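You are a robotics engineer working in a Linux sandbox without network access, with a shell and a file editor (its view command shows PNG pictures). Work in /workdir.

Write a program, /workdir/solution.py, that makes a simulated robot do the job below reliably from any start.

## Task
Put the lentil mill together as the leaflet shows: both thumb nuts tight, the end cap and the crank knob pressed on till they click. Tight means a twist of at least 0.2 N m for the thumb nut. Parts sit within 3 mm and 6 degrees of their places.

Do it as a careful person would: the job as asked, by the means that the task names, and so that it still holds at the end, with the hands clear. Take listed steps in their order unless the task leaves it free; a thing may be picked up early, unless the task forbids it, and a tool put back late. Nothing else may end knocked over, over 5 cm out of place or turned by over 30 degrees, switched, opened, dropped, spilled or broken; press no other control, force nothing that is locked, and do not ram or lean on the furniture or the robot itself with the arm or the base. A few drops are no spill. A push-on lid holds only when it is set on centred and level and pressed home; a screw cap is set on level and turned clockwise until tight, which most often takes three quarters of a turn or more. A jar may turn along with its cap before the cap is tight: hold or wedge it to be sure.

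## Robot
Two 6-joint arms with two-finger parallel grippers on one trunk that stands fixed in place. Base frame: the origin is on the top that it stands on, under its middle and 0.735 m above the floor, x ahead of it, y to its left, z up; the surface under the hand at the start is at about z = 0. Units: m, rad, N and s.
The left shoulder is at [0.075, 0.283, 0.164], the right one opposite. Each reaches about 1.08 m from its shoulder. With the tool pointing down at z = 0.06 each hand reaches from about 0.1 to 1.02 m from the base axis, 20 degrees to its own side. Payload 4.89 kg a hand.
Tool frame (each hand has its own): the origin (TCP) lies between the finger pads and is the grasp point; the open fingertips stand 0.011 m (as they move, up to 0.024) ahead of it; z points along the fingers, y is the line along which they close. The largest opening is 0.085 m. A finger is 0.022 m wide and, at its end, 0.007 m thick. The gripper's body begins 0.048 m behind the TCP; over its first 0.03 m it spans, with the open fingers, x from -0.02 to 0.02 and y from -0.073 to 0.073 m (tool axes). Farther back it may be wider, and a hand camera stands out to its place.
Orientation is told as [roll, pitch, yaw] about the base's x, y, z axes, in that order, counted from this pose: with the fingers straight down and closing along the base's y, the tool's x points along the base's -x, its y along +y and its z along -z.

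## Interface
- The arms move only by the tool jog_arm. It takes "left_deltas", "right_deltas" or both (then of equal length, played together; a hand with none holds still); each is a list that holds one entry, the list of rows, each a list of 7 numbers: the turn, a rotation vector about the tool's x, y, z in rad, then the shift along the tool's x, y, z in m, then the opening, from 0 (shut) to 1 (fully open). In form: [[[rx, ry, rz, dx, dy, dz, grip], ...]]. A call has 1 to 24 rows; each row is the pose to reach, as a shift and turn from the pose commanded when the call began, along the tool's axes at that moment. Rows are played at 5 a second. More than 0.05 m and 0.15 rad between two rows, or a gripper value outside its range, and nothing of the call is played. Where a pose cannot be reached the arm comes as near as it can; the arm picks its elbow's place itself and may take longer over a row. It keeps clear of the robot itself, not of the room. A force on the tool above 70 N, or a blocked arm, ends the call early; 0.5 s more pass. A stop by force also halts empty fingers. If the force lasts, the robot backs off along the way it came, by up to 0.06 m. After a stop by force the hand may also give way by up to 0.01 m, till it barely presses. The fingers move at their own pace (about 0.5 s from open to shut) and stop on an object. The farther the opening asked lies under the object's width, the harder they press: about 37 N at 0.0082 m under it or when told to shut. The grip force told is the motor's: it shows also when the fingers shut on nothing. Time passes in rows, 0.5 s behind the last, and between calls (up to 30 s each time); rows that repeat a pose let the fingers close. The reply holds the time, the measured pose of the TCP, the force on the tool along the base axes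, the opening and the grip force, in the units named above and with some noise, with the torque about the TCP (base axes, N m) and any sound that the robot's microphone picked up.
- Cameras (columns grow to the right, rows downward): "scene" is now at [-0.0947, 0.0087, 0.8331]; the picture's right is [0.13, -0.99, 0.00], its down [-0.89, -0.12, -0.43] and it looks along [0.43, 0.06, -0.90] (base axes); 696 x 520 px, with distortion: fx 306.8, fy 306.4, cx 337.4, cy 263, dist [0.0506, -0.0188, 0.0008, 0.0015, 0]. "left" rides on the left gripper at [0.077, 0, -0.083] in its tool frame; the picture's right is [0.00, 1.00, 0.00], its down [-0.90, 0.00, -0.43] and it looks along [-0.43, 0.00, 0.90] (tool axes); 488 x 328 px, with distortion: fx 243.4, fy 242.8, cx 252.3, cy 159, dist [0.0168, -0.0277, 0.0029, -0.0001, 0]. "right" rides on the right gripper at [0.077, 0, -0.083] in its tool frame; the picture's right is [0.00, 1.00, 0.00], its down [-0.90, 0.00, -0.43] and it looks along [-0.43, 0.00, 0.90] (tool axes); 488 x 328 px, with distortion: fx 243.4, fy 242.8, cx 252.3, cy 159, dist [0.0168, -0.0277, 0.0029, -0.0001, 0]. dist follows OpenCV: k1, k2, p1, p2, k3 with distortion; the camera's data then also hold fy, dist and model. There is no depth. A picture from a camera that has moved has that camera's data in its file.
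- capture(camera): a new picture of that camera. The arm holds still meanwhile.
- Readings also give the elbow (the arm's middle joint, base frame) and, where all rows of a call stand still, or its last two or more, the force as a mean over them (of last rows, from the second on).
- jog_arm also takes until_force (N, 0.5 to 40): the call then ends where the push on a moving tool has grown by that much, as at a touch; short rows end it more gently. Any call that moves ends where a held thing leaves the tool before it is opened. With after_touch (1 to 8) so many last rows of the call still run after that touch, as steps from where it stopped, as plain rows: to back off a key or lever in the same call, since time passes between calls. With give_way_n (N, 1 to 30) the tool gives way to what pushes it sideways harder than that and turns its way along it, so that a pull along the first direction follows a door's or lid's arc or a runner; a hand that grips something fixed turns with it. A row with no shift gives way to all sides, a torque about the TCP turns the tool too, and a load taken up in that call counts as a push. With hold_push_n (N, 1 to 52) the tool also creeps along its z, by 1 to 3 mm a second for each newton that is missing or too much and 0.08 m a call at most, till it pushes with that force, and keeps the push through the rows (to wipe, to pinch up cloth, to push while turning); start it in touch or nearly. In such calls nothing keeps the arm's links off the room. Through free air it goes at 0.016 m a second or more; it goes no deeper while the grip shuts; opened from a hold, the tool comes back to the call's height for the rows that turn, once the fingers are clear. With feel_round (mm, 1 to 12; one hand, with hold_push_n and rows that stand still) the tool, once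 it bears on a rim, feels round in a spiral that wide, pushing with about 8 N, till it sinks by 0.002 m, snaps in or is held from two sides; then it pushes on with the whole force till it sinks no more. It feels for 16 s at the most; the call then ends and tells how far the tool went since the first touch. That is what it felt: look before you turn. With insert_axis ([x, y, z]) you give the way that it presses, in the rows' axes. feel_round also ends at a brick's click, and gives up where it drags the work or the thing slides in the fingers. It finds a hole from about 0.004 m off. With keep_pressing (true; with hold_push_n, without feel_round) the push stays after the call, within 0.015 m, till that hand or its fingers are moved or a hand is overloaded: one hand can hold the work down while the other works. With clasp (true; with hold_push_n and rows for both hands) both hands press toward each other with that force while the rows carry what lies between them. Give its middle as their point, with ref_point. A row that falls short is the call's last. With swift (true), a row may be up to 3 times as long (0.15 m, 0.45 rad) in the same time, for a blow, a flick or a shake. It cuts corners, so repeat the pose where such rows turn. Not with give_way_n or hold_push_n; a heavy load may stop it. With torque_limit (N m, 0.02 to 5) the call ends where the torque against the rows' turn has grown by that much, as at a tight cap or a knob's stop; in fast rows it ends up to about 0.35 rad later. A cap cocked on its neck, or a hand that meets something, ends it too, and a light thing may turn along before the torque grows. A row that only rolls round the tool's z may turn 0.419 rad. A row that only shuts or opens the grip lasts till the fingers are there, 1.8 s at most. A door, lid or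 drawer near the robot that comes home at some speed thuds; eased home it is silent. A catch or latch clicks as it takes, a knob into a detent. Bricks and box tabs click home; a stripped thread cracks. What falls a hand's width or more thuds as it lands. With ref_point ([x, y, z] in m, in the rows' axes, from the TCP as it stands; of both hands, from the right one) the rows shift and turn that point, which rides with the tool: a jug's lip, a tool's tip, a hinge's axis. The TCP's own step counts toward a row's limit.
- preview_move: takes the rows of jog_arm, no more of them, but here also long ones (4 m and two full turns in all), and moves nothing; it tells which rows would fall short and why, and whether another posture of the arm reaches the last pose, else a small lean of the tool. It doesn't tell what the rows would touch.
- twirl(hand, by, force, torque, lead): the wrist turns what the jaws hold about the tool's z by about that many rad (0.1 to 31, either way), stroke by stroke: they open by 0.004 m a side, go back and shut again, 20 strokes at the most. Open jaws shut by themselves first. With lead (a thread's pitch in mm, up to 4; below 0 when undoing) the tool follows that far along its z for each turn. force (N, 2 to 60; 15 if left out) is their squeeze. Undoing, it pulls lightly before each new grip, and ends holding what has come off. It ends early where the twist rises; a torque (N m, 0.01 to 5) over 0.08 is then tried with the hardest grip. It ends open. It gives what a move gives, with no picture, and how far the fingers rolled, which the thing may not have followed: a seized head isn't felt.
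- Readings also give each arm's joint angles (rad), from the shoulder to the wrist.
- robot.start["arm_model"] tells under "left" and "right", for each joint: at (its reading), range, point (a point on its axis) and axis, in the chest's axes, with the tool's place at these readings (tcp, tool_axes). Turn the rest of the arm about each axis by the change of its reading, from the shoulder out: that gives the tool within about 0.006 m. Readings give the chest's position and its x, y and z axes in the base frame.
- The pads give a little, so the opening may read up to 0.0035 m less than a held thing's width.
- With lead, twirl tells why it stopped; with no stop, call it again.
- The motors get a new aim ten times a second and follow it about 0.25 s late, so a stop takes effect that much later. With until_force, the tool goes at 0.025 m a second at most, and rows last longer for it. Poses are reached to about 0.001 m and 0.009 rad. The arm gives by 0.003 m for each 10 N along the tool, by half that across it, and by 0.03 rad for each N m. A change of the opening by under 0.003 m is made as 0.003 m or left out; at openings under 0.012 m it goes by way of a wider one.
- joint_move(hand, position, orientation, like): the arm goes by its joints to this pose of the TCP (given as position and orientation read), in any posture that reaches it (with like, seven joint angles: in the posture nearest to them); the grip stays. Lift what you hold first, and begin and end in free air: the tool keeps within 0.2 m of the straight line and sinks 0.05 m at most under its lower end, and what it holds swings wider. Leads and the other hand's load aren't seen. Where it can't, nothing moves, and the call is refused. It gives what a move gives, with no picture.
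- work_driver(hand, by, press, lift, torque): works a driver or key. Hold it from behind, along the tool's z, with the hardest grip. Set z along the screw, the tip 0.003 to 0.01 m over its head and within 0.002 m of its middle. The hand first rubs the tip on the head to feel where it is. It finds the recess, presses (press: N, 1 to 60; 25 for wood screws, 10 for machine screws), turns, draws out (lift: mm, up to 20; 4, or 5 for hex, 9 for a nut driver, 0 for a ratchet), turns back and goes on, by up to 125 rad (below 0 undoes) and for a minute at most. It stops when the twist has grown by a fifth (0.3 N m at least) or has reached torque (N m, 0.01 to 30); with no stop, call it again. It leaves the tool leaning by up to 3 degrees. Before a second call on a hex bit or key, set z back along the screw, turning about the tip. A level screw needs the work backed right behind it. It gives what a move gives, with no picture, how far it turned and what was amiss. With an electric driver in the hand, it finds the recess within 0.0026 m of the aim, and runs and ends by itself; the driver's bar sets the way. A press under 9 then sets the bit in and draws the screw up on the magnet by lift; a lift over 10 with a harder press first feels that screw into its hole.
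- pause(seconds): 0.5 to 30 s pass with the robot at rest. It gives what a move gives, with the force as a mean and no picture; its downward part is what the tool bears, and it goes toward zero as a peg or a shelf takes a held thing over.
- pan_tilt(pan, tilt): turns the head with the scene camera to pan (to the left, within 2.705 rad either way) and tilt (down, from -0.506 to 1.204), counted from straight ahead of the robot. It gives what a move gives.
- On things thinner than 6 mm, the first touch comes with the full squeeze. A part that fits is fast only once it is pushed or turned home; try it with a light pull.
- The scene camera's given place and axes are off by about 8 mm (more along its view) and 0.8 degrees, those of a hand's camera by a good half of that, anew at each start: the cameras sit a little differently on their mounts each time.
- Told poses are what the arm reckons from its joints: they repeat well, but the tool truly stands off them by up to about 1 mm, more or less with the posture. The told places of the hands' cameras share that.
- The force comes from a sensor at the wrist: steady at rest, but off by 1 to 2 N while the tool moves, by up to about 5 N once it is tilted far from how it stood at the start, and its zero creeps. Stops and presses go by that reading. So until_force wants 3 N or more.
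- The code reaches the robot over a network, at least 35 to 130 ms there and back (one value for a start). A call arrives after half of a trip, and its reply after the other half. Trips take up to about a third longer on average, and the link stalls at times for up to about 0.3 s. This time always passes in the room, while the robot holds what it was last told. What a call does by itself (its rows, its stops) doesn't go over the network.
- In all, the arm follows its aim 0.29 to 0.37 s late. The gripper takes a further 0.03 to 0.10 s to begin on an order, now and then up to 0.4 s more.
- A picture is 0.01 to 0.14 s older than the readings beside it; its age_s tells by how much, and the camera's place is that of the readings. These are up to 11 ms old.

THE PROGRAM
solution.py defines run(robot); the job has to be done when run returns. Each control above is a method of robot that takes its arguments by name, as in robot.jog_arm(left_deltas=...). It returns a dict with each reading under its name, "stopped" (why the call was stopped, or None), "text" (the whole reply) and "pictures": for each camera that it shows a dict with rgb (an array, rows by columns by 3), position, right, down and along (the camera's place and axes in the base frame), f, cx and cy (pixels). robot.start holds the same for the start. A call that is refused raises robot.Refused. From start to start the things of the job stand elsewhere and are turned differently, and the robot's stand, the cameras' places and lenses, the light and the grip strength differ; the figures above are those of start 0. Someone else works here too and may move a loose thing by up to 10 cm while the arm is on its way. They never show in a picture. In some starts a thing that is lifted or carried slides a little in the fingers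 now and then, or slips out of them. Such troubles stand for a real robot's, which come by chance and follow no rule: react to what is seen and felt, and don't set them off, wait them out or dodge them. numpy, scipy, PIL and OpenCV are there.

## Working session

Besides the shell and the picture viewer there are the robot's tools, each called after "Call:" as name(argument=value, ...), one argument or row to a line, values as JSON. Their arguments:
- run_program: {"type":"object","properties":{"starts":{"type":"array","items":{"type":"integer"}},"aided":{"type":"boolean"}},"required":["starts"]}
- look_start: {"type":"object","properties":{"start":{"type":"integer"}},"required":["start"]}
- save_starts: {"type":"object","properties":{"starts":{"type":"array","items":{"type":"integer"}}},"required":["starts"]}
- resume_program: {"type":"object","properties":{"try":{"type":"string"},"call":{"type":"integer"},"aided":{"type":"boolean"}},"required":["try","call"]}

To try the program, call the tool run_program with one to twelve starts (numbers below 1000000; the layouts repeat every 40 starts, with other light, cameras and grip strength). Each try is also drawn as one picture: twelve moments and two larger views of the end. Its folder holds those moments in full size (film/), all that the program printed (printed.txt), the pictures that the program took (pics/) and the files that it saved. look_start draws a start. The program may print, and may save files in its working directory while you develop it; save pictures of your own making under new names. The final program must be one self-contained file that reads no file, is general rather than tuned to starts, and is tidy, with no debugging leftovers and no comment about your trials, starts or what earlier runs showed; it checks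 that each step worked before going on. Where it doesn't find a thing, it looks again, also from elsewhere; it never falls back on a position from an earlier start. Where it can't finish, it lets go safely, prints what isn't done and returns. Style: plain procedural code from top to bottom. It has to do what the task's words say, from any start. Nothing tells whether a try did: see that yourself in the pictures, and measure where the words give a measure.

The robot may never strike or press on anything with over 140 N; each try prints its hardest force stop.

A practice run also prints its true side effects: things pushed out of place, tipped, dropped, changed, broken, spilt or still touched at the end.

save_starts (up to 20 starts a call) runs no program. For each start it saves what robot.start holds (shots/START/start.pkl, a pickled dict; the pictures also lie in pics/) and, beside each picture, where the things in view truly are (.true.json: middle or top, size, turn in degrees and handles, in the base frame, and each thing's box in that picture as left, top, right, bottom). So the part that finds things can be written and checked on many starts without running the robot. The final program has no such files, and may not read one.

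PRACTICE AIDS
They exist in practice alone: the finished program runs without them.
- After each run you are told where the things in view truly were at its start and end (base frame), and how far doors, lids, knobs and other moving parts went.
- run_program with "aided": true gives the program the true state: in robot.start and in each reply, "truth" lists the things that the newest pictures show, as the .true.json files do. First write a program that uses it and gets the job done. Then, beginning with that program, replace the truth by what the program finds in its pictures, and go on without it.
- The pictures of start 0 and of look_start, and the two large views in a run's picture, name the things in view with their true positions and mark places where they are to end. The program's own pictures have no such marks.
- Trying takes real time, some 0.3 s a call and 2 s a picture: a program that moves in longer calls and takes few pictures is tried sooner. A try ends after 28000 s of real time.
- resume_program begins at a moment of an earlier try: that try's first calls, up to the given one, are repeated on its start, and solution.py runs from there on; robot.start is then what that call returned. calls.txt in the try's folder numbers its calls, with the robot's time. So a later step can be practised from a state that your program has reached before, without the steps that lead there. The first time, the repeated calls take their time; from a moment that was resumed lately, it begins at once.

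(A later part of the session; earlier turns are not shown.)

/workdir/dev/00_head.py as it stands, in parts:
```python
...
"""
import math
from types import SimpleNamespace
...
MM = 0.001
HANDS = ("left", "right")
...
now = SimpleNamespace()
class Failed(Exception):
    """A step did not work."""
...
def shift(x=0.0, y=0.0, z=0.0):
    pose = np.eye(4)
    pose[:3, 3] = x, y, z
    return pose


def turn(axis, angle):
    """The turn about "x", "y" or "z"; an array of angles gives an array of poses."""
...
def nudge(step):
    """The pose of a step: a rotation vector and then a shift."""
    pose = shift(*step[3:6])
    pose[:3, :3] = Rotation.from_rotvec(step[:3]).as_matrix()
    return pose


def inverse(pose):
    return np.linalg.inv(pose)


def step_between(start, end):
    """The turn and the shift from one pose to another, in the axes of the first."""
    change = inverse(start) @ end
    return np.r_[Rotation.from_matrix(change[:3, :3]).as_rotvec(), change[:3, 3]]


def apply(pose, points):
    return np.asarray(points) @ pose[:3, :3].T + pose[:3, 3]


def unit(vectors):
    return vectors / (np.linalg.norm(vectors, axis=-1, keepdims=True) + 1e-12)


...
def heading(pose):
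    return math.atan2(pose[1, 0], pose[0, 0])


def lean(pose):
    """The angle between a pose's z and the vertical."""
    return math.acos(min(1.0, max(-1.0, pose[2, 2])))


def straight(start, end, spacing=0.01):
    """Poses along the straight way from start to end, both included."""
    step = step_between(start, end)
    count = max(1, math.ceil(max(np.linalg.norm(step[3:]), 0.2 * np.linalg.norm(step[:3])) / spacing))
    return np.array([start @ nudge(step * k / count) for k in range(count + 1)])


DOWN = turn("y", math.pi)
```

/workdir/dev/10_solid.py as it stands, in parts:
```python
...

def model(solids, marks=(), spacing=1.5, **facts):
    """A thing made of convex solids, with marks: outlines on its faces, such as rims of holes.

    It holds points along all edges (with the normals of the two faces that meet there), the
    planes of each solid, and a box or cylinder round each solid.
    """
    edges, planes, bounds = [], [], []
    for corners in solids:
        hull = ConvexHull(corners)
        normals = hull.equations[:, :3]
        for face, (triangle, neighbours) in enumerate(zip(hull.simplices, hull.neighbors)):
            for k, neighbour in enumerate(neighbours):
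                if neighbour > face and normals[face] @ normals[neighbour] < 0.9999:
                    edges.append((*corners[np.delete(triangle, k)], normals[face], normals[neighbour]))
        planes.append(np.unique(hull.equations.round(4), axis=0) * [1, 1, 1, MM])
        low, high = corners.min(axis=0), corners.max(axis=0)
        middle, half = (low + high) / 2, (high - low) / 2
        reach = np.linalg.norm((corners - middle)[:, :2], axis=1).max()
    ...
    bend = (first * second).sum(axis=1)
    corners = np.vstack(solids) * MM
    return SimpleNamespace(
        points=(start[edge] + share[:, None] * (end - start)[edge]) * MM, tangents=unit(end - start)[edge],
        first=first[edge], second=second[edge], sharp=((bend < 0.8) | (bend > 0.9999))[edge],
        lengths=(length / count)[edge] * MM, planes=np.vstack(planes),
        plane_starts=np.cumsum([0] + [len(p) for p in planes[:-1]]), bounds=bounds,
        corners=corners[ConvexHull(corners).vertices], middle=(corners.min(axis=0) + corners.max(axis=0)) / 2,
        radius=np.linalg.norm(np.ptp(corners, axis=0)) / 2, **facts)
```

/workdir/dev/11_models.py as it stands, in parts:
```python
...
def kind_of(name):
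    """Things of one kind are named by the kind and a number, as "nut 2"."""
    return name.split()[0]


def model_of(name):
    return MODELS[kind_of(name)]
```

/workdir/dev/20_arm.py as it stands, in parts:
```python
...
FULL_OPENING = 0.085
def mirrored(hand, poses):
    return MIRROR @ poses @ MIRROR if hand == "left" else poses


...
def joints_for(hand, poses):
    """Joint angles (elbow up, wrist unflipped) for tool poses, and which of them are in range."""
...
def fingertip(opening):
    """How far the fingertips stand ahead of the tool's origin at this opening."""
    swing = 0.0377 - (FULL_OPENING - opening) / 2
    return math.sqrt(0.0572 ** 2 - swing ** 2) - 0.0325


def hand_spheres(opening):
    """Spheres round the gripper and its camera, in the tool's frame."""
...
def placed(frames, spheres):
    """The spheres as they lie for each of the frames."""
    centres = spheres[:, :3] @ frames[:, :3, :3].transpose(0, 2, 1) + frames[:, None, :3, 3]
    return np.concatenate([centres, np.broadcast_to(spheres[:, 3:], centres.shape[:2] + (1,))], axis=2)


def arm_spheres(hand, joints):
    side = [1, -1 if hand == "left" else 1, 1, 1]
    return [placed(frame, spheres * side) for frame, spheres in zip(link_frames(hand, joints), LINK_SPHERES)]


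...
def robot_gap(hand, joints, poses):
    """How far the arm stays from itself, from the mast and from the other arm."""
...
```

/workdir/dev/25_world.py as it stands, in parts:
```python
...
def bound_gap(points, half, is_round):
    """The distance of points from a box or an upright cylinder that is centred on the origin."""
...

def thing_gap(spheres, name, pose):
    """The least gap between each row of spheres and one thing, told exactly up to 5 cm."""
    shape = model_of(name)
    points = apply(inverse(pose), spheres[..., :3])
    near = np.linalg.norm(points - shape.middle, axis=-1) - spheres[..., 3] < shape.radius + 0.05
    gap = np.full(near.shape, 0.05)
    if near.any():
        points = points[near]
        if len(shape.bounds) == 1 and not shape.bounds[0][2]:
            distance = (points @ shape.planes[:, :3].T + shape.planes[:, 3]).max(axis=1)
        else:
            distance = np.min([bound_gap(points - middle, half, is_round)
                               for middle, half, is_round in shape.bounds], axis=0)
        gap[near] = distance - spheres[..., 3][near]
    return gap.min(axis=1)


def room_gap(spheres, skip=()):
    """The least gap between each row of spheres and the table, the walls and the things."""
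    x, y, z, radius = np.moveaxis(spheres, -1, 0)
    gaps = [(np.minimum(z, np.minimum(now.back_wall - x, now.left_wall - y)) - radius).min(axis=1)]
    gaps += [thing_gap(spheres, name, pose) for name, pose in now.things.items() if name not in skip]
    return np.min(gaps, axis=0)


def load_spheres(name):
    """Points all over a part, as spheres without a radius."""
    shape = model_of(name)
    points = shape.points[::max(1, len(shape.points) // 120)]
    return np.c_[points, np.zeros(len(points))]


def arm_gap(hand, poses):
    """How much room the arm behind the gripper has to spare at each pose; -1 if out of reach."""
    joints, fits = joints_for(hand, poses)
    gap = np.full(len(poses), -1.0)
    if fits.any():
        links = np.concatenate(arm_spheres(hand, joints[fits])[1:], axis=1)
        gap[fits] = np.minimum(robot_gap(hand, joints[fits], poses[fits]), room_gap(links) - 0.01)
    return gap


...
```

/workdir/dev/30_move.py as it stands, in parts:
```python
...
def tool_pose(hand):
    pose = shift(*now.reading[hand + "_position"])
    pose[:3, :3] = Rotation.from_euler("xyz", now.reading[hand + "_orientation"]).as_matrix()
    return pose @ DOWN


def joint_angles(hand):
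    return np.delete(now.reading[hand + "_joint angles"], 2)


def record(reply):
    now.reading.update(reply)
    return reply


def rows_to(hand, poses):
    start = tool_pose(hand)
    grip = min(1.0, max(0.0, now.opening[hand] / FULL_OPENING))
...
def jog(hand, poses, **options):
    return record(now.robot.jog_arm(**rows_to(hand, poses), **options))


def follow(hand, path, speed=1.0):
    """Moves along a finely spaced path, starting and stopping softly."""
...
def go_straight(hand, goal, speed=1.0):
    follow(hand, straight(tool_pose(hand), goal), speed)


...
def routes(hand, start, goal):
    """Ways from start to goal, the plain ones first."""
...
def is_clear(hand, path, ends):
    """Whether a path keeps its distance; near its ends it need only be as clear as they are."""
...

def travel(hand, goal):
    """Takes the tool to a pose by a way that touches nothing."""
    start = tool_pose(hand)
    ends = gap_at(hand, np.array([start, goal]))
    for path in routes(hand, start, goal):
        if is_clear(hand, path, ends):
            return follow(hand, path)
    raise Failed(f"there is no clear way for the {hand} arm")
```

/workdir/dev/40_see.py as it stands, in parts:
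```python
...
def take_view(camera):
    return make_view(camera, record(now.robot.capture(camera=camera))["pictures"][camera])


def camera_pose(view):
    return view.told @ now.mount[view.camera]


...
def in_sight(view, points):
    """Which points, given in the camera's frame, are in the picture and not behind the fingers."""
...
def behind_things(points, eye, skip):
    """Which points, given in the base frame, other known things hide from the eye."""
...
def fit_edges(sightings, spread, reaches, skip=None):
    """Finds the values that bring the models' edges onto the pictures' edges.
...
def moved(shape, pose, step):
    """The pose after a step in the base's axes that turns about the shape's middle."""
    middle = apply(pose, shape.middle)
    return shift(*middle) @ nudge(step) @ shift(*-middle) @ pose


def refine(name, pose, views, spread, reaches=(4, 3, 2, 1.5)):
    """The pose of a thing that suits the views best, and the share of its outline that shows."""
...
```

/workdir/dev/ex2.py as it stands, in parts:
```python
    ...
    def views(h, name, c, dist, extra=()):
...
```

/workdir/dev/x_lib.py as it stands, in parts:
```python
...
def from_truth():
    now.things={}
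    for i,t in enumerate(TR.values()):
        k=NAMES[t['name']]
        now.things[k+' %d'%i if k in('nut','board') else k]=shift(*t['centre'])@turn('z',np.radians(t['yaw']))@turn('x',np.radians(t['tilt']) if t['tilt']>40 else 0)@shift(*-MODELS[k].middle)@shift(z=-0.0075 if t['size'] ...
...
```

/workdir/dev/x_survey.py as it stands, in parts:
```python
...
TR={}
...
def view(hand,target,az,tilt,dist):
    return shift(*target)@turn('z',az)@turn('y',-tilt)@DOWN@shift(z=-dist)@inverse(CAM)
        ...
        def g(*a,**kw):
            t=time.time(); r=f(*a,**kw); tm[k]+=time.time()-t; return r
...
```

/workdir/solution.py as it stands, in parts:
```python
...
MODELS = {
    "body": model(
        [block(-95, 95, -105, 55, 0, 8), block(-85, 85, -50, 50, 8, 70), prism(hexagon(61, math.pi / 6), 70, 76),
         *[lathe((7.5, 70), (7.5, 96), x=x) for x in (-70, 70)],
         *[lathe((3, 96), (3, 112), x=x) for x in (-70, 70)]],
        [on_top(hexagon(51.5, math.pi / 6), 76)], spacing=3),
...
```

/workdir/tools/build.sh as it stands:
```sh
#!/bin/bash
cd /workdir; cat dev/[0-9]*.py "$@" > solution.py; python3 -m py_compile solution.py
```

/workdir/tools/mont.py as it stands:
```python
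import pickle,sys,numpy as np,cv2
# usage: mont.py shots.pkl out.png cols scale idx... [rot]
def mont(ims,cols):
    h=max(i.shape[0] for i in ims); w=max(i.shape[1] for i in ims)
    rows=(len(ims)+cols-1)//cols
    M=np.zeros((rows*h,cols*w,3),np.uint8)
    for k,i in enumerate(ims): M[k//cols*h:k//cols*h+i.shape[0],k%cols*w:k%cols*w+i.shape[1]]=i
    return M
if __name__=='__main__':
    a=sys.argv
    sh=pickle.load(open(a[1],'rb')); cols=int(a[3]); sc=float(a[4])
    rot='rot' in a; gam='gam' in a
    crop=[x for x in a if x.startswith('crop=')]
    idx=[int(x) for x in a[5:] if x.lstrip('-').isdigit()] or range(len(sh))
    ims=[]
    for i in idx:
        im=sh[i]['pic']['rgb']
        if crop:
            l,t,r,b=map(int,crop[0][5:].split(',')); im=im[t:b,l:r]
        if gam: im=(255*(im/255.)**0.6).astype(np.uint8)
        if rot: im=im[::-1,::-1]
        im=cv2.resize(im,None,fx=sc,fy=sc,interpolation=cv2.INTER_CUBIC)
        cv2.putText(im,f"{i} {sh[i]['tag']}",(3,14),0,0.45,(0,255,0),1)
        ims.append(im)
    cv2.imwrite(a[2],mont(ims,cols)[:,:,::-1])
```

```bash
cd /workdir && python3 - <<'EOF'
s=open('dev/25_world.py').read()
old=s[s.index('def thing_gap'):s.index('def room_gap')]
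new='''def thing_gap(spheres, name, pose):
    """The least gap between each row of spheres and one thing, told exactly up to 5 cm."""
    shape = model_of(name)
    points = apply(inverse(pose), spheres[..., :3])
    near = np.linalg.norm(points - shape.middle, axis=-1) - spheres[..., 3] < shape.radius + 0.05
    gap = np.full(near.shape, 0.05)
    if near.any():
        points, radii = points[near], spheres[..., 3][near]
        gaps = []
        for bound, planes in zip(shape.bounds, np.split(shape.planes, shape.plane_starts[1:])):
            rough = bound_gap(points - bound[0], *bound[1:]) - radii
            close = rough < (0.05 if len(planes) < 9 else 0.006)
            exact = (points[close] @ planes[:, :3].T + planes[:, 3]).max(axis=1) - radii[close]
            rough[close] = np.maximum(rough[close], exact)
            gaps.append(rough)
        gap[near] = np.min(gaps, axis=0)
    return gap.min(axis=1)


'''
s=s.replace(old,new)
old=s[s.index('def arm_gap'):]
new='''def arm_gap(hand, poses, skip=()):
    """How much room the arm behind the gripper has to spare at each pose; -1 if out of reach."""
    joints, fits = joints_for(hand, poses)
    gap = np.full(len(poses), -1.0)
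    if fits.any():
        links = np.concatenate(arm_spheres(hand, joints[fits])[1:], axis=1)
        gap[fits] = np.minimum(robot_gap(hand, joints[fits], poses[fits]), room_gap(links, skip) - 0.01)
    return gap


def hand_gap(poses, opening, skip=()):
    return room_gap(placed(poses, hand_spheres(opening)), skip)


def gap_at(hand, poses):
    """The least gap of the hand and its load at each pose; negative also where the arm cannot go."""
    load = now.load[hand]
    skip = [load.name] if load else []
    gap = hand_gap(poses, load.width if load else now.opening[hand], skip)
    if load:
        gap = np.minimum(gap, room_gap(placed(poses @ load.in_hand, load_spheres(load.name)), skip))
    spare = arm_gap(hand, poses, skip)
    return np.where(spare < 0, np.minimum(spare, gap), gap)


'''
s=s.replace(old,new)
open('dev/25_world.py','w').write(s)
s=open('dev/30_move.py').read()
s=s.replace('''    now.reading.update(reply)
    return reply
''','''    now.reading.update(reply)
    for hand, load in now.load.items():
        if load:
            now.things[load.name] = tool_pose(hand) @ load.in_hand
    return reply
''')
open('dev/30_move.py','w').write(s)
EOF
cat > dev/50_grasp.py <<'EOF'
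# ---------------------------------------------------------------------------------------------
# Choosing grasps
# ---------------------------------------------------------------------------------------------

APPROACH = 0.045


def jaw_opening(width):
    return min(FULL_OPENING, width + 0.014)


@functools.cache
def grasps_of(kind):
    """All ways to hold a kind of part. A grasp's tool is the tool's pose in the part's frame.

    Its tilt is the turn about the closing axis from straight down, the camera going up. Its
    cost grows as the pads cover less of the part's sides.
    """
    grasps = []
    for number, spot in enumerate(MODELS[kind].grips):
        u, v = np.meshgrid(*(np.linspace(-half, half, 15) for half in spot.half))
        touches = np.c_[u.ravel(), np.zeros(u.size), v.ravel()]
        tip = fingertip(spot.width)
        spheres = [hand_spheres(spot.width), hand_spheres(jaw_opening(spot.width))]
        for tilt, depth, aside in itertools.product(range(-165, 181, 15), (1, 3, 5, 8, 13), (-6, 0, 6)):
            local = turn("y", math.radians(tilt)) @ DOWN @ shift(x=aside * MM, z=depth * MM - tip)
            on_pad = apply(inverse(local), touches)
            on_pad = on_pad[(np.abs(on_pad[:, 0]) < 0.0095) & (on_pad[:, 2] < tip - 0.0005) & (on_pad[:, 2] > tip - 0.03)]
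            reach = 3.5 * np.linalg.norm(on_pad.std(axis=0)) if len(on_pad) > 1 else 0
            if reach < 0.004:
                continue
            tools = shift(*spot.centre) @ turn("z", spot.turns) @ local
            free = np.min([thing_gap(placed(tools @ shift(z=-back), spheres[back > 0]), kind, np.eye(4))
                           for back in (0, 0.001, 0.015)], axis=0) > -0.0008
            cost = 0.008 / min(reach, 0.016) + abs(on_pad[:, 0].mean()) / 0.015 + number
            grasps += [SimpleNamespace(tool=tool, width=spot.width, tilt=tilt, aside=aside, spot=number, cost=cost)
                       for tool in tools[free]]
    return grasps


def clearance_cost(hand, name, poses, widths, leave):
    """What it costs to close or open the hand at these poses; infinite where it does not fit.

    The hand comes and goes along its own axis; with the part it moves by the shift leave.
    """
    cost = np.full(len(poses), np.inf)
    for width in np.unique(widths):
        keep = np.flatnonzero(widths == width)
        least = np.full(len(keep), np.inf)
        for base, back, opening in ((0, 0, width), (0, 0, jaw_opening(width)), (0, 0.015, jaw_opening(width)),
                                    (0, APPROACH, jaw_opening(width)), (0.3, 0, width), (1, 0, width)):
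            trial = shift(*base * leave) @ poses[keep] @ shift(z=-back)
            least = np.minimum(least, hand_gap(trial, opening, [name]))
            good = least > 0.0012
            if base == 1 or back == APPROACH or opening == width and base == 0:
                good[good] = arm_gap(hand, trial[good], [name]) > 0.004
            keep, least = keep[good], least[good]
            if not len(keep):
                break
        cost[keep] = 0.002 / np.minimum(least, 0.005)
    return cost


def posture_cost(hand, poses):
    """Low for a tool that points down with the wrist in the middle of its range."""
    joints, fits = joints_for(hand, poses)
    cost = 0.5 * (1 + poses[:, 2, 2]) + 0.08 * joints[:, 5] ** 2 + 0.3 * (joints[:, 4] - math.pi / 2) ** 2
    return np.where(fits & (poses[:, 2, 2] < 0.1), cost, np.inf)


def choose_grasp(hand, name, pose, goals, leave, grasps):
    """The best of the grasps that takes a part from its pose to one of the goals, or None.

    Returns its cost, the grasp and that goal. The part arrives there against the shift leave.
    """
    tools = np.array([grasp.tool for grasp in grasps])
    widths = np.array([grasp.width for grasp in grasps])
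    picks = pose @ tools
    own = np.array([grasp.cost for grasp in grasps]) + posture_cost(hand, picks)
    lowest = placed(picks, hand_spheres(widths.max())[::3])
    usable = np.flatnonzero(np.isfinite(own) & ((lowest[..., 2] - lowest[..., 3]).min(axis=1) > -0.003))
    if not len(usable):
        return None
    costs = own[usable] + np.array([posture_cost(hand, goal @ tools[usable]) for goal in goals])
    order = np.argsort(costs, axis=None)
    at_pick = np.full(len(grasps), np.nan)
    best = None
    for first in range(0, min(len(order), 30000), 300):
        which, column = np.unravel_index(order[first:first + 300], costs.shape)
        numbers, cost = usable[column], costs[which, column]
        if not np.isfinite(cost[0]) or best and best[0] < cost[0] + 0.9:
            break
        new = np.unique(numbers[np.isnan(at_pick[numbers])])
        at_pick[new] = clearance_cost(hand, name, picks[new], widths[new], np.array([0, 0, 0.04]))
        cost += at_pick[numbers]
        good = np.isfinite(cost)
        cost[good] += clearance_cost(hand, name, goals[which[good]] @ tools[numbers[good]], widths[numbers[good]], leave)
        k = cost.argmin()
        if np.isfinite(cost[k]) and (not best or cost[k] < best[0]):
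            best = cost[k], grasps[numbers[k]], goals[which[k]]
    return best


def alike(name, pose):
    """All poses in which a part is as it is at this one."""
    shape = model_of(name)
    poses = pose @ turn("z", np.arange(shape.symmetry) * 2 * math.pi / shape.symmetry)
    if shape.reversible:
        poses = np.concatenate([poses, poses @ shift(z=2 * shape.middle[2]) @ turn("x", math.pi)])
    return poses


EOF
sed -i 's/^import math$/import functools\nimport itertools\nimport math/' dev/00_head.py
sed -i 's/def model(solids, marks=(), spacing=1.5, \*\*facts):/def model(solids, marks=(), spacing=1.5, symmetry=1, reversible=False, grips=()):/; s/radius=np.linalg.norm(np.ptp(corners, axis=0)) \/ 2, \*\*facts)/radius=np.linalg.norm(np.ptp(corners, axis=0)) \/ 2, symmetry=symmetry, reversible=reversible, grips=grips)/' dev/10_solid.py
cat > tools/t2.py <<'EOF'
exec(open('/workdir/tools/off.py').read())
MO=pickle.load(open('/workdir/tools/mounts.pkl','rb'))
vs=load('009_start20'); from_truth(); now.back_wall=.76; now.left_wall=.8
B=now.things['body']
names={}
for n in list(now.things):
    if n.startswith('nut'): now.things['nut %d'%(len(names)+1)]=now.things.pop(n); names[n]=1
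ENTRY={'drawer':(0,-0.1,0.002),'spindle':(0,0,.035),'cone':(0,0,.115),'ring':(0,0,.12),'hopper':(0,0,.095),'nut':(0,0,.03),'sleeve':(0,0,.05),'crank':(0,0,.04),'knob':(0,0,.03),'cap':(0,0,.03)}
for n in SEATS:
    t=time.time(); G=grasps_of(kind_of(n)); t1=time.time()
    h='left' if n in('drawer','spindle','cone','ring') else 'right'
    for k in('position','orientation','joint angles'): 
        for o in HANDS: now.reading[o+'_'+k]=vs[0].reading[o+'_'+k]
    goal=B@SEATS[n]
    if n=='drawer': goal=goal@shift(0,-.04,.002)
    if kind_of(n)=='nut': G=[g for g in G if g.tilt==0 and g.aside==0 and g.spot==0]
    r=choose_grasp(h,n,now.things[n],alike(n,goal),B[:3,:3]@ENTRY[kind_of(n)],G)
    print(n,len(G),'%.1f %.1f'%(t1-t,time.time()-t1),r and (round(r[0],2),r[1].tilt,r[1].aside,round(r[1].cost,2),(r[1].tool@shift(z=fingertip(r[1].width)))[:3,3]*1000,joints_for(h,np.array([now.things[n]@r[1].tool,r[2]@r[1].tool]))[0][:,3:].ravel()))
    now.things[n]=B@SEATS[n]
EOF
python3 tools/t2.py
```

```text
drawer 726 0.9 0.6 (np.float64(1.72), 0, -6, np.float64(0.5), array([-0., 13., 17.]), array([ 2.41,  1.57, -0.39,  2.42,  1.57, -2.26]))
spindle 3696 1.5 1.1 (np.float64(1.31), 0, 0, np.float64(0.5), array([ 0.,  0., 82.]), array([ 2.15,  1.57,  0.22,  2.06,  1.57, -0.29]))
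cone 8640 0.8 0.5 None
ring 2160 0.4 0.5 (np.float64(2.54), 30, 6, np.float64(0.59), array([-0.  , -5.7 , 15.13]), array([ 1.87,  1.75, -0.32,  1.57,  1.69, -0.2 ]))
hopper 5156 1.1 1.1 (np.float64(1.31), 0, 0, np.float64(0.5), array([-0.,  0., 28.]), array([ 2.41,  1.57, -0.16,  2.11,  1.57,  0.4 ]))
nut 1 120 2.1 1.1 (np.float64(1.54), 0, 0, np.float64(0.74), array([ 0. ,  0. , 11.5]), array([ 2.42,  1.57,  0.02,  2.09,  1.57, -0.02]))
nut 2 120 0.0 0.6 (np.float64(1.54), 0, 0, np.float64(0.74), array([ 0. , -0. , 11.5]), array([ 2.42,  1.57, -0.  ,  2.14,  1.57,  0.02]))
sleeve 8640 0.7 2.3 (np.float64(2.44), 0, -6, np.float64(1.56), array([-6.,  0.,  5.]), array([ 2.37,  1.57,  0.04,  2.03,  1.57, -0.38]))
crank 2518 1.7 0.2 (np.float64(2.09), 0, 0, np.float64(1.16), array([-0.,  0.,  5.]), array([ 2.46,  1.57, -1.07,  2.  ,  1.57, -0.65]))
knob 8640 1.1 0.2 (np.float64(2.18), 75, 0, np.float64(0.74), array([-0.  , -4.83, 27.71]), array([ 2.46,  1.31, -1.67,  0.56,  1.73, -0.04]))
cap 8640 0.8 0.5 (np.float64(1.85), 15, 0, np.float64(0.94), array([ 0.25, -0.07,  7.03]), array([ 2.13,  1.59, -0.08,  1.63,  1.6 , -0.1 ]))
```

```bash
cd /workdir && python3 - <<'EOF'
s=open('dev/50_grasp.py').read()
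s=s.replace("(1, 3, 5, 8, 13)","(1, 2.5, 4, 6, 9, 13)").replace("cost = 0.008 / min(reach, 0.016)","cost = 0.012 / min(reach, 0.016)").replace("0.002 / np.minimum(least, 0.005)","0.001 / np.minimum(least, 0.004)").replace("best[0] < cost[0] + 0.9","best[0] < cost[0] + 0.7")
open('dev/50_grasp.py','w').write(s)
s=open('dev/10_solid.py').read()
s=s.replace("""    edges, planes, bounds = [], [], []
    for corners in solids:
        hull = ConvexHull(corners)
""","""    edges, planes, bounds, volumes = [], [], [], []
    for corners in solids:
        hull = ConvexHull(corners)
        volumes.append(hull.volume)
""").replace("""symmetry=symmetry, reversible=reversible, grips=grips)""","""weight_at=np.average([b[0] for b in bounds], 0, volumes),
        symmetry=symmetry, reversible=reversible, grips=grips)""")
open('dev/10_solid.py','w').write(s)
s=open('dev/50_grasp.py').read()
i=s.index('def alike'); al=s[i:]; open('dev/50_grasp.py','w').write(s[:i])
open('dev/12_rest.py','w').write(al+'''@functools.cache
def rests_of(kind):
    """The ways in which a kind of part can rest with its middle over the origin, upright first."""
    shape = MODELS[kind]
    hull = ConvexHull(shape.corners)
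    rests = [shift(*-shape.middle[:2])]
    for plane in hull.equations[np.argsort(-hull.equations[:, 3])]:
        down, height = plane[:3], -(plane[:3] @ shape.weight_at + plane[3])
        foot = shape.weight_at + (height - 1e-7) * down
        known = np.concatenate([alike(kind, rest)[:, 2, :3] for rest in rests])
        if (hull.equations @ [*foot, 1]).max() > 0 or any((known @ -down > 0.85) & (abs(known[:, 2] + down[2]) < 0.1)):
            continue
        pose = turn("y", -math.acos(np.clip(-down[2], -1, 1))) @ turn("z", -math.atan2(-down[1], -down[0]))
        rests.append(shift(*-apply(pose, shape.middle)[:2], -plane[3]) @ pose)
    return rests


''')
EOF
cat > tools/t3.py <<'EOF'
exec(open('/workdir/tools/off.py').read())
for k in sorted({kind_of(n) for n in SEATS}):
    print(k,[(round(np.degrees(lean(r))),round(np.degrees(math.atan2(r[2,1],r[2,0]))),round(apply(r,MODELS[k].corners)[:,2].min()*1e3,1)) for r in rests_of(k)])
EOF
python3 tools/t3.py | sed 's/np.float64//g'
```

```text
cap [(0, 0, (0.0)), (90, 172, (-0.0)), (135, -67, (0.0)), (180, -180, (0.0))]
cone [(0, 0, (0.0)), (116, 52, (-0.0)), (180, 0, (0.0))]
crank [(0, 0, (0.0)), (90, 91, (-0.0)), (90, -91, (-0.0)), (174, 7, (-0.0))]
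drawer [(0, 0, (0.0)), (90, 90, (0.0)), (90, -1, (0.0)), (90, -179, (-0.0)), (176, -90, (0.0)), (90, -90, (0.0))]
hopper [(0, 0, (0.0)), (78, -90, (-0.0)), (180, -180, (-0.0)), (124, 52, (-0.0)), (124, -53, (0.0))]
knob [(0, 0, (0.0)), (79, 97, (-0.0)), (180, 180, (0.0))]
nut [(0, 0, (0.0)), (70, 52, (-0.0)), (90, 68, (0.0)), (122, 112, (0.0)), (180, 180, (0.0))]
ring [(0, 0, (0.0)), (90, 120, (-0.0))]
sleeve [(0, 0, (0.0)), (90, 112, (-0.0))]
spindle [(0, 0, (0.0)), (92, 157, (-0.0)), (180, 180, (0.0))]
```

```bash
cd /workdir && cat > dev/45_look.py <<'EOF'
# ---------------------------------------------------------------------------------------------
# Looking with the hand cameras
# ---------------------------------------------------------------------------------------------

def view_poses(point, azimuths, tilt, distance):
    """Tool poses whose camera looks at a point, leaning back from straight down by tilt."""
    return (shift(*point) @ turn("z", azimuths) @ turn("y", -tilt) @ DOWN @ shift(z=-distance)
            @ turn("z", math.pi / 2) @ inverse(CAMERA))


def look_at(hand, point, distances, tilts, cost_of=None, skip=()):
    """Takes a picture of a point from a free place that is quick to get to and costs little."""
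    poses = np.concatenate([view_poses(point, np.radians(np.arange(0, 360, 15)), tilt, distance)
                            for distance in distances for tilt in tilts])
    eyes = (poses @ CAMERA)[:, :3, 3]
    joints, fits = joints_for(hand, poses)
    cost = 0.3 * np.abs(joints - joint_angles(hand)).max(axis=1) + 3 * np.linalg.norm(eyes - point, axis=1)
    cost += cost_of(unit(eyes - point), joints) if cost_of else 0
    tried = 0
    for k in np.argsort(cost):
        hidden = fits[k] and behind_things(np.array([point]), eyes[k], skip)[0]
        if fits[k] and not hidden and gap_at(hand, poses[k:k + 1])[0] > 0.012 and tried < 4:
            tried += 1
            if way := way_to(hand, poses[k]):
                follow(hand, *way)
                return take_view(hand)
    raise Failed(f"the {hand} camera cannot get a view")


def apart_from(views, point):
    """A cost for viewing directions that is high near those of the given views."""
    taken = [unit(view.told[:3, 3] - point) for view in views]
    return lambda directions, _: sum(8 * np.maximum(0, directions @ other - 0.8) for other in taken)


def calibrate(views):
    """Finds how the hand cameras sit on their mounts, together with the pose of the body."""
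    shape, pose, mounts = MODELS["body"], now.things["body"], dict(now.mount)

    def sightings(values):
        body = moved(shape, pose, values[:6])
        mount = {hand: mounts[hand] @ nudge(values[6 * k + 6:]) for k, hand in enumerate(HANDS)}
        return [(view, shape, inverse(view.told @ mount[view.camera]) @ body) for view in views]

    spread = [1e-4, 1e-4, 0.03, 0.004, 0.004, 3e-4] + [0.008, 0.008, 0.008, 0.004, 0.004, 0.005] * 2
    values, share, _ = fit_edges(sightings, spread, (12, 10, 8, 6, 4, 3, 2, 1.5))
    now.things["body"] = moved(shape, pose, values[:6])
    for k, hand in enumerate(HANDS):
        now.mount[hand] = mounts[hand] @ nudge(values[6 * k + 6:])
    return share


def study_body(hand):
    """Pictures of the body with the wrist turned well apart."""
    top = apply(now.things["body"], [0, 0, 0.06])
    return [look_at(hand, top, [distance, distance + 0.03], [tilt - 0.15, tilt],
                    lambda _, joints: 2 * np.abs(joints[:, 5] - spin), skip=["body"])
            for spin, tilt, distance in ((-1.6, 0.3, 0.2), (0, 0.75, 0.22), (1.6, 0.3, 0.17))]


def settled(name, pose, views):
    """The pose of a loose part in the views, set down level if it rests on the table or a board."""
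    pose, share = refine(name, pose, views, [0.1, 0.1, 0.1, 0.003, 0.003, 0.003])
    shape = model_of(name)
    rests = np.concatenate([alike(name, rest) for rest in rests_of(kind_of(name))])
    rest = rests[(rests[:, 2, :3] @ pose[2, :3]).argmax()]
    fall = Rotation.align_vectors([[0, 0, 1]], [pose[:3, :3] @ rest[2, :3]])[0].as_rotvec()
    level = moved(shape, pose, [*fall, 0, 0, 0])
    low = apply(level, shape.corners)[:, 2].min()
    floor = 0.01 if low > 0.005 else 0.0
    if np.linalg.norm(fall) < 0.03 + 0.001 / shape.radius and abs(low - floor) < 0.003:
        level, level_share = refine(name, shift(z=floor + 0.0003 - low) @ level, views,
                                    [0.002, 0.002, 0.1, 0.002, 0.002, 0.0003], (2, 1.5))
        if level_share > share - 0.04:
            return level, level_share
    return pose, share


EOF
python3 - <<'EOF'
s=open('/workdir/dev/30_move.py').read()
old=s[s.index('def travel'):]
new='''def way_to(hand, goal):
    """A path to the pose that touches nothing, with its speed, or None."""
    start = tool_pose(hand)
    ends = gap_at(hand, np.array([start, goal]))
    for path in routes(hand, start, goal):
        if is_clear(hand, path, ends):
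            return path, 0.8 if now.load[hand] else 1.0
    return None


def travel(hand, goal):
    way = way_to(hand, goal)
    if not way:
        raise Failed(f"there is no clear way for the {hand} arm")
    follow(hand, *way)


def park(hand):
    """Takes an arm out to its own side, clear of the mill."""
    travel(hand, mirrored(hand, shift(0.42, -0.42, 0.33) @ DOWN))


'''
open('/workdir/dev/30_move.py','w').write(s.replace(old,new))
EOF
cat > dev/60_handle.py <<'EOF'
# ---------------------------------------------------------------------------------------------
# Handling parts
# ---------------------------------------------------------------------------------------------

def set_grip(hand, opening):
    now.opening[hand] = opening
    return jog(hand, [tool_pose(hand)])


def feel_to(hand, goal, force, pace=0.002):
    """Goes straight towards a pose, by pace a row, and tells whether a push stopped the hand."""
    path = straight(tool_pose(hand), goal, pace)[1:]
    for part in np.array_split(path, math.ceil(len(path) / 24)):
        if jog(hand, part, until_force=force)["stopped"]:
            return True
    return False


def middle_of(name):
    return apply(now.things[name], model_of(name).middle)


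def pick(hand, name, grasp):
    now.opening[hand] = jaw_opening(grasp.width)
    travel(hand, now.things[name] @ grasp.tool @ shift(z=-APPROACH))
    before = now.things[name]
    now.views[name].append(take_view(hand))
    now.things[name], share = settled(name, now.things[name], now.views[name])
    log("pregrasp", name, share, step_between(before, now.things[name]) * 1000)
    goal = now.things[name] @ grasp.tool
    go_straight(hand, goal @ shift(z=-0.022))
    if feel_to(hand, goal, 6, 0.004):
        raise Failed(f"the fingers met something on the way to the {name}")
    set_grip(hand, 0.0)
    log("grip", now.reading[hand + "_gripper_width"], now.reading[hand + "_gripper_force"], step_between(goal, tool_pose(hand)) * 1000)
    if abs(now.reading[hand + "_gripper_width"] + 0.0015 - grasp.width) > 0.004:
        raise Failed(f"the fingers missed the {name}")
    now.load[hand] = SimpleNamespace(name=name, in_hand=inverse(grasp.tool), width=grasp.width)
    go_straight(hand, shift(z=0.04) @ tool_pose(hand), 0.4)


def study_load(hand, views):
    """Finds how the part lies in the hand."""
    load = now.load[hand]
    shape, tool = model_of(load.name), tool_pose(hand)
    cameras = [inverse(camera_pose(view)) @ tool for view in views]

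    def in_hand(step):
        pivot = shift(z=fingertip(load.width) - 0.006)
        return pivot @ nudge(step) @ inverse(pivot) @ load.in_hand

    step, share, doubt = fit_edges(
        lambda step: [(view, shape, camera @ in_hand(step)) for view, camera in zip(views, cameras)],
        [0.01, 0.1, 0.03, 0.003, 0.0005, 0.003], (6, 4, 3, 2, 1.5), skip=[load.name])
    log("load", load.name, share, step * 1000, doubt * 1000)
    return in_hand(step), share


def study_mill(views):
    """Corrects the pose of the body, and with it those of the parts on it."""
    body, share = refine("body", now.things["body"], views, [0.002, 0.002, 0.004, 0.001, 0.001, 0.001], (3, 2, 1.5))
    log("mill", share, step_between(now.things["body"], body) * 1000)
    if share > 0.3:
        for name in now.seated:
            now.things[name] = body @ inverse(now.things["body"]) @ now.things[name]
        now.things["body"] = body


def let_go(hand):
    load = now.load[hand]
    now.load[hand] = None
    set_grip(hand, jaw_opening(load.width))
    go_straight(hand, tool_pose(hand) @ shift(z=-APPROACH), 0.5)


EOF
cat > dev/x_lib.py <<'EOF'
import pickle,time,os
np.set_printoptions(precision=2,suppress=True,linewidth=200,legacy='1.25')
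SH=[]; TR={}; CALLS=[0]
NAMES={'mill body':'body','flour drawer':'drawer','mill spindle':'spindle','grinding cone':'cone','grinding ring':'ring','mill hopper':'hopper','spacer sleeve':'sleeve','mill crank':'crank','thumb nut':'nut','spindle end cap':'cap','wooden crank knob':'knob','lentil mill leaflet':'leaflet','mill parts board':'board'}
def log(*a):
    print('[%d %.0fs]'%(CALLS[0],now.reading['clock']),*[('%.4g'%x if isinstance(x,float) else x) for x in a],flush=True)
def from_truth():
    now.things={}; cnt={}
    for i,t in enumerate(TR.values()):
        k=NAMES[t['name']]; cnt[k]=cnt.get(k,0)+1
        now.things[k+' %d'%cnt[k] if k in('nut','board') else k]=shift(*t['centre'])@turn('z',np.radians(t['yaw']))@turn('x',np.radians(t['tilt']) if t['tilt']>40 else 0)@shift(*-MODELS[k].middle)@shift(z=-0.0075 if t['size'][2]==0.025 else 0)
class Spy:
    """counts calls, keeps pictures and truth"""
    def __init__(s,r): s.r=r; s.start=r.start; s.Refused=r.Refused
    def __getattr__(s,k):
        f=getattr(s.r,k)
        def g(**kw):
            CALLS[0]+=1; r=f(**kw)
            if k=='capture':
                cam=kw['camera']
                SH.append(dict(tag=getattr(now,'tag',''),call=CALLS[0],cam=cam,pic=r['pictures'][cam],truth=r.get('truth'),things=dict(now.things),mount=dict(now.mount),load={h:l and dict(vars(l)) for h,l in now.load.items()},reading={k:v for k,v in now.reading.items() if k not in('pictures','truth','text','arm_model')}))
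                pickle.dump(SH[-1],open('shots.pks','ab'))
            elif r.get('stopped') or k!='jog_arm' or len(kw)>1 and set(kw)-{'left_deltas','right_deltas','until_force'} or 'sound' in r['text'] or 'hear' in r['text']:
                print('   <%d %s>'%(CALLS[0],k),r.get('stopped'),'|',' '.join(l for l in r['text'].splitlines() if not any(l.startswith(p) for p in('clock','left_','right_','chest','head','left joints','right joints')))[:400],flush=True)
            return r
        return g
def checkpoint(tag):
    d={k:v for k,v in vars(now).items() if k not in('robot','reading')}
    import copy
    d['views']={n:[SimpleNamespace(**{**vars(v),'colour':v.colour.astype('u1'),'slopes':None,'light':None,'edge_maps':None}) for v in vs] for n,vs in now.views.items()}
    pickle.dump((CALLS[0],d),open(f'cp_{tag}.pkl','wb')); log('checkpoint',tag)
def restore(robot,path):
    CALLS[0],d=pickle.load(open(path,'rb')); vars(now).update(d); now.robot=Spy(robot); now.reading=dict(robot.start)
    for vs in now.views.values():
        for v in vs:
            v.colour=v.colour.astype('f4'); sm=cv2.GaussianBlur(v.colour,(0,0),0.7)
            v.slopes=[cv2.Sobel(sm, cv2.CV_32F, *order, scale=1 / 8) for order in ((1, 0), (0, 1))]; v.light=cv2.GaussianBlur(v.colour.mean(axis=2), (0, 0), 2) + 25
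def force(h): return np.array(now.reading[h+'_force'])
def rel(name): return step_between(now.things['body']@SEATS[name],now.things[name])*1000
EOF
cat > dev/x_m1.py <<'EOF'
def begin(robot):
    now.robot=Spy(robot); now.reading=dict(robot.start); now.opening={h:0.085 for h in HANDS}; now.load={h:None for h in HANDS}
    now.mount={c:np.eye(4) for c in('left','right','scene')}; now.seated=[]; now.things={}
    def truth(r):
        for t in r.get('truth') or []:
            if 'size' in t: TR[(t['name'],tuple(t['centre']))]=t
    truth(robot.start); from_truth(); ly=now.things['leaflet'][1,3]; now.back_wall=0.76; now.left_wall=round(ly/0.05)*0.05+0.68
    o=round(ly/0.05)*0.05; views=[]
    for h,ys in (('right',(-0.38,-0.13)),('left',(0.38,0.13))):
        now.opening[h]=0.0; now.tag='survey'
        for x,y in ((0.44,ys[1]),(0.44,ys[0]),(0.25,ys[0]),(0.25,ys[1])):
            views.append(look_at(h,(x,y+o,0),[0.32,0.35],[0],lambda _,j:abs(j[:,5]),skip=list(now.things))); truth(SH[-1])
        from_truth(); now.opening[h]=0.085; now.tag='body'
        views+=study_body(h)
        if h=='right': park(h)
    things=now.things; now.things={'body':things['body']}
    log('calib',calibrate([v for v in views if in_sight(v,apply(inverse(v.told)@things['body'],[[0,0,.07]]))[0]]),[step_between(np.eye(4),now.mount[h])*1000 for h in HANDS])
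    now.things={**things,**now.things}
    now.things['holder']=shift(*now.things['spindle'][:2,3],0.01)
    now.views={}
    for n in SEATS:
        c=middle_of(n); V=now.views[n]=[v for v in views if in_sight(v,apply(inverse(v.told),[c]))[0]]
        t=min((t for t in TR.values() if NAMES[t['name']]==kind_of(n)),key=lambda t:np.linalg.norm(t['centre']-c)); best=None; yaw=np.radians(t['yaw'])
        for d in (np.arange(12)*np.pi/6 if 3<t['tilt']<175 else [0]):
            T=shift(*c)@turn('z',d)@turn('x',np.radians(t['tilt']))@turn('z',yaw-d)@shift(*-model_of(n).middle)
            T,s=settled(n,T,V)
            if best is None or s>best[0]: best=s,T
        now.things[n]=best[1]; log(n,len(V),best[0],(middle_of(n)-c)*1000,np.degrees([heading(best[1]),lean(best[1])]),t['yaw'],t['tilt'])
    checkpoint('start')
def fetch(h,n,goal,leave,grasps=None):
    now.tag=n; c=middle_of(n); now.opening[h]=max(now.opening[h],0.05)
    now.views[n].append(look_at(h,c,[0.17,0.2,0.24],[0.5,0.7,0.3],skip=[n,'holder']))
    b=now.things[n]; now.things[n],s=settled(n,b,now.views[n]); log('inspect',n,s,step_between(b,now.things[n])*1000)
    B=now.things['body']
    cost,g,goal=choose_grasp(h,n,now.things[n],alike(n,B@goal),B[:3,:3]@leave,grasps or grasps_of(kind_of(n)))
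    log('grasp',cost,g.tilt,g.aside,(g.tool@shift(z=fingertip(g.width)))[:3,3]*1000)
    goal=inverse(B)@goal
    pick(h,n,g)
    study_load(h,[take_view(h)])
    travel(h,B@shift(*leave)@goal@g.tool)
    v=take_view(h); study_mill([v]); study_load(h,[v])
    return goal,g
def aim(h,pose): return now.things['body']@pose@inverse(now.load[h].in_hand)
def where(h,goal,txt=''): log(txt,'at',step_between(now.things['body']@goal,now.things[now.load[h].name])*1000,'F',force(h),now.reading[h+'_torque'])
def run(robot):
    begin(robot)
    h='left'
    goal,g=fetch(h,'drawer',SEATS['drawer']@shift(0,-0.045,0.002),np.array([0,-0.052,0.0]))
    checkpoint('drawer_hover')
    go_straight(h,aim(h,shift(y=-0.047)@goal)); where(h,goal)
    log(feel_to(h,aim(h,shift(y=-0.035)@goal),6)); where(h,goal)
    log(feel_to(h,aim(h,goal),8,0.005)); where(h,goal)
    log(feel_to(h,aim(h,shift(z=-0.002)@goal),4)); where(h,goal)
    let_go(h); take_view(h)
    checkpoint('drawer_half')
    B=now.things['body']
    now.opening[h]=0
    P=lambda y:B@shift(0,y,0.024)@turn('z',heading(inverse(B)@tool_pose(h)@DOWN))@DOWN@shift(z=-fingertip(0))
    travel(h,P(-0.05-0.045-0.0256-0.011-0.008))
    log(feel_to(h,P(-0.05-0.0256-0.011+0.004),8,0.004),step_between(B,tool_pose(h))*1000,force(h))
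    go_straight(h,B@shift(0,-0.008,0.05)@inverse(B)@tool_pose(h))
    now.things['drawer']=B@SEATS['drawer']; now.seated.append('drawer')
    checkpoint('drawer')
    goal,g=fetch(h,'spindle',SEATS['spindle'],np.array([0,0,0.035]))
    checkpoint('spindle_hover')
    go_straight(h,aim(h,shift(z=0.019)@goal)); where(h,goal)
    log(feel_to(h,aim(h,shift(z=-0.003)@goal),6)); where(h,goal)
    let_go(h); take_view(h); now.seated.append('spindle')
    checkpoint('spindle')
EOF
tools/build.sh dev/x_lib.py dev/x_m1.py
```

```text
(no output)
```

Call:
run_program(
  starts=[20],
  aided=true,
)

```text
start 20: the program ran to its end; ended at 142 s after 69 calls; force stops 0; side effects: none; picture: runs/011_start20/film.png
truly, at the start (base frame, m): mill body middle [0.323, 0.014, 0.056], turned -86.0 degrees; flour drawer middle [0.345, 0.394, 0.031], turned 89.0 degrees; mill spindle middle [0.34, 0.22, 0.071], turned -90.0 degrees; grinding cone middle [0.21, 0.287, 0.022], turned -14.0 degrees; grinding ring middle [0.235, 0.382, 0.023], turned -93.0 degrees; mill hopper middle [0.442, -0.332, 0.032], turned -103.0 degrees; spacer sleeve middle [0.275, -0.281, 0.016], turned 179.0 degrees; mill crank middle [0.336, -0.288, 0.021], turned -97.0 degrees; thumb nut middle [0.218, -0.151, 0.023], turned 3.0 degrees; thumb nut middle [0.443, -0.096, 0.013], turned 100.0 degrees; spindle end cap middle [0.282, -0.49, 0.01], turned 149.0 degrees; wooden crank knob middle [0.321, -0.152, 0.024], turned 17.0 degrees; lentil mill leaflet middle [0.617, 0.006, 0.133], turned -89.0 degrees; mill parts board middle [0.34, 0.3, 0.013], turned -90.0 degrees; mill parts board middle [0.331, -0.291, 0.005], turned -97.0 degrees
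truly, at the end (base frame, m): mill body middle [0.323, 0.014, 0.056], turned -86.0 degrees; flour drawer middle [0.324, 0.014, 0.029], turned -86.0 degrees; mill spindle middle [0.343, 0.016, 0.113], turned -146.0 degrees; grinding cone middle [0.21, 0.287, 0.022], turned -14.0 degrees; grinding ring middle [0.235, 0.382, 0.023], turned -93.0 degrees; mill hopper middle [0.442, -0.332, 0.032], turned -103.0 degrees; spacer sleeve middle [0.275, -0.281, 0.016], turned 179.0 degrees; mill crank middle [0.336, -0.288, 0.021], turned -97.0 degrees; thumb nut middle [0.218, -0.151, 0.023], turned 3.0 degrees; thumb nut middle [0.443, -0.096, 0.013], turned 100.0 degrees; spindle end cap middle [0.282, -0.49, 0.01], turned 149.0 degrees; wooden crank knob middle [0.321, -0.152, 0.024], turned 17.0 degrees; lentil mill leaflet middle [0.617, 0.006, 0.133], turned -89.0 degrees; mill parts board middle [0.34, 0.3, 0.013], turned -90.0 degrees; mill parts board middle [0.331, -0.291, 0.005], turned -97.0 degrees; napkin middle [0.281, -0.594, 0.022], its own corners [[0.389, -0.596, 0.006], [0.291, -0.558, 0.001], [0.171, -0.568, 0.001], [0.26, -0.652, 0.001]], 16% lying open
 -0.07  0.69]
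[31 62s] grasp 1.67 0 -6 [-0. 13.  7.]
[33 68s] pregrasp drawer 0.69 [-0.21 -0.39  1.5   0.27  0.   -0.05]
[36 74s] grip 0.0559 27.3 [-4.37 -0.74  4.41 -0.22  0.24  0.05]
[38 76s] load drawer 0.7449 [ 4.05  0.72 -3.88 -0.34  0.42 -0.55] [3.54 1.3  1.17 0.04 0.09 0.05]
[42 89s] mill 0.551 [ 4.28 -0.91 -0.16  0.81  0.01  1.28]
[42 89s] load drawer 0.6882 [ 2.44  4.13 -1.99  0.2   0.15 -0.74] [3.78 1.45 1.15 0.04 0.09 0.05]
[42 89s] checkpoint drawer_hover
[43 91s]  at [ -0.25   0.91   0.41  -0.86 -46.53  -0.6 ] F [-0.1 -0.5 -0.7] [0.07, 0.01, 0.0]
[44 93s] False
[44 93s]  at [ -2.25   0.9    0.41   0.29 -35.24  -0.42] F [-0.2 -0.8 -0.5] [0.1, -0.02, 0.0]
[45 95s] False
[45 95s]  at [-0.25  0.91  0.41  0.21 -0.2   0.6 ] F [-0.7  0.3 -0.4] [0.07, -0.08, 0.03]
   <46 jog_arm> stopped in row 2 (left hand): the force on the tool changed by as much as was asked; the commanded pose now lies on the row's line, as far along as the tool got | stopped in row 2 (left hand): the force on the tool changed by as much as was asked; the commanded pose now lies on the row's line, as far along as the tool got
[46 96s] True
[46 96s]  at [-2.25 -3.1  -1.58  0.18 -0.35 -0.77] F [-0.1 -0.1  0.6] [0.0, 0.03, 0.0]
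[49 100s] checkpoint drawer_half
   <51 jog_arm> stopped in row 15 (left hand): the force on the tool changed by as much as was asked; the commanded pose now lies on the row's line, as far along as the tool got | stopped in row 15 (left hand): the force on the tool changed by as much as was asked; the commanded pose now lies on the row's line, as far along as the tool got
[51 106s] True [-2222.88 -2219.35     1.27     0.51   -87.07    48.  ] [-1.3 -0.5  0.3]
[52 108s] checkpoint drawer
[54 111s] inspect spindle 0.5528 [ -0.01   0.17 -26.73   0.05  -0.06   0.09]
[54 111s] grasp 1.26 0 0 [ 0.   0.  92.5]
[57 122s] pregrasp spindle 0.5457 [-0.08 -0.25 10.87  0.    0.04  0.09]
[60 126s] grip 0.0087 27.4 [-2.17 -0.27 -7.02  0.26  0.08 -0.34]
[62 128s] load spindle 0.5888 [ 5.15  4.91 -0.35 -0.52  0.06  0.01] [ 2.51  9.17 25.11  1.24  0.12  1.57]
[64 134s] mill 0.7414 [-2.36  0.28 -0.33 -0.73 -0.13 -0.77]
[64 134s] load spindle 0.5671 [ 2.53 -7.28  1.39 -1.24  0.25  0.27] [ 2.64  9.95 24.72  1.44  0.13  1.78]
[64 134s] checkpoint spindle_hover
[65 135s]  at [-1.48 -1.32 -1.65  0.22 -0.28 18.81] F [-0.2 -1.  -0.5] [0.13, -0.02, 0.01]
[66 138s] False
[66 138s]  at [ 3.52  5.67 -1.64 -0.35  0.61 -1.89] F [-0.3 -0.5  2.2] [0.09, 0.0, 0.01]
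[69 141s] checkpoint spindle
```

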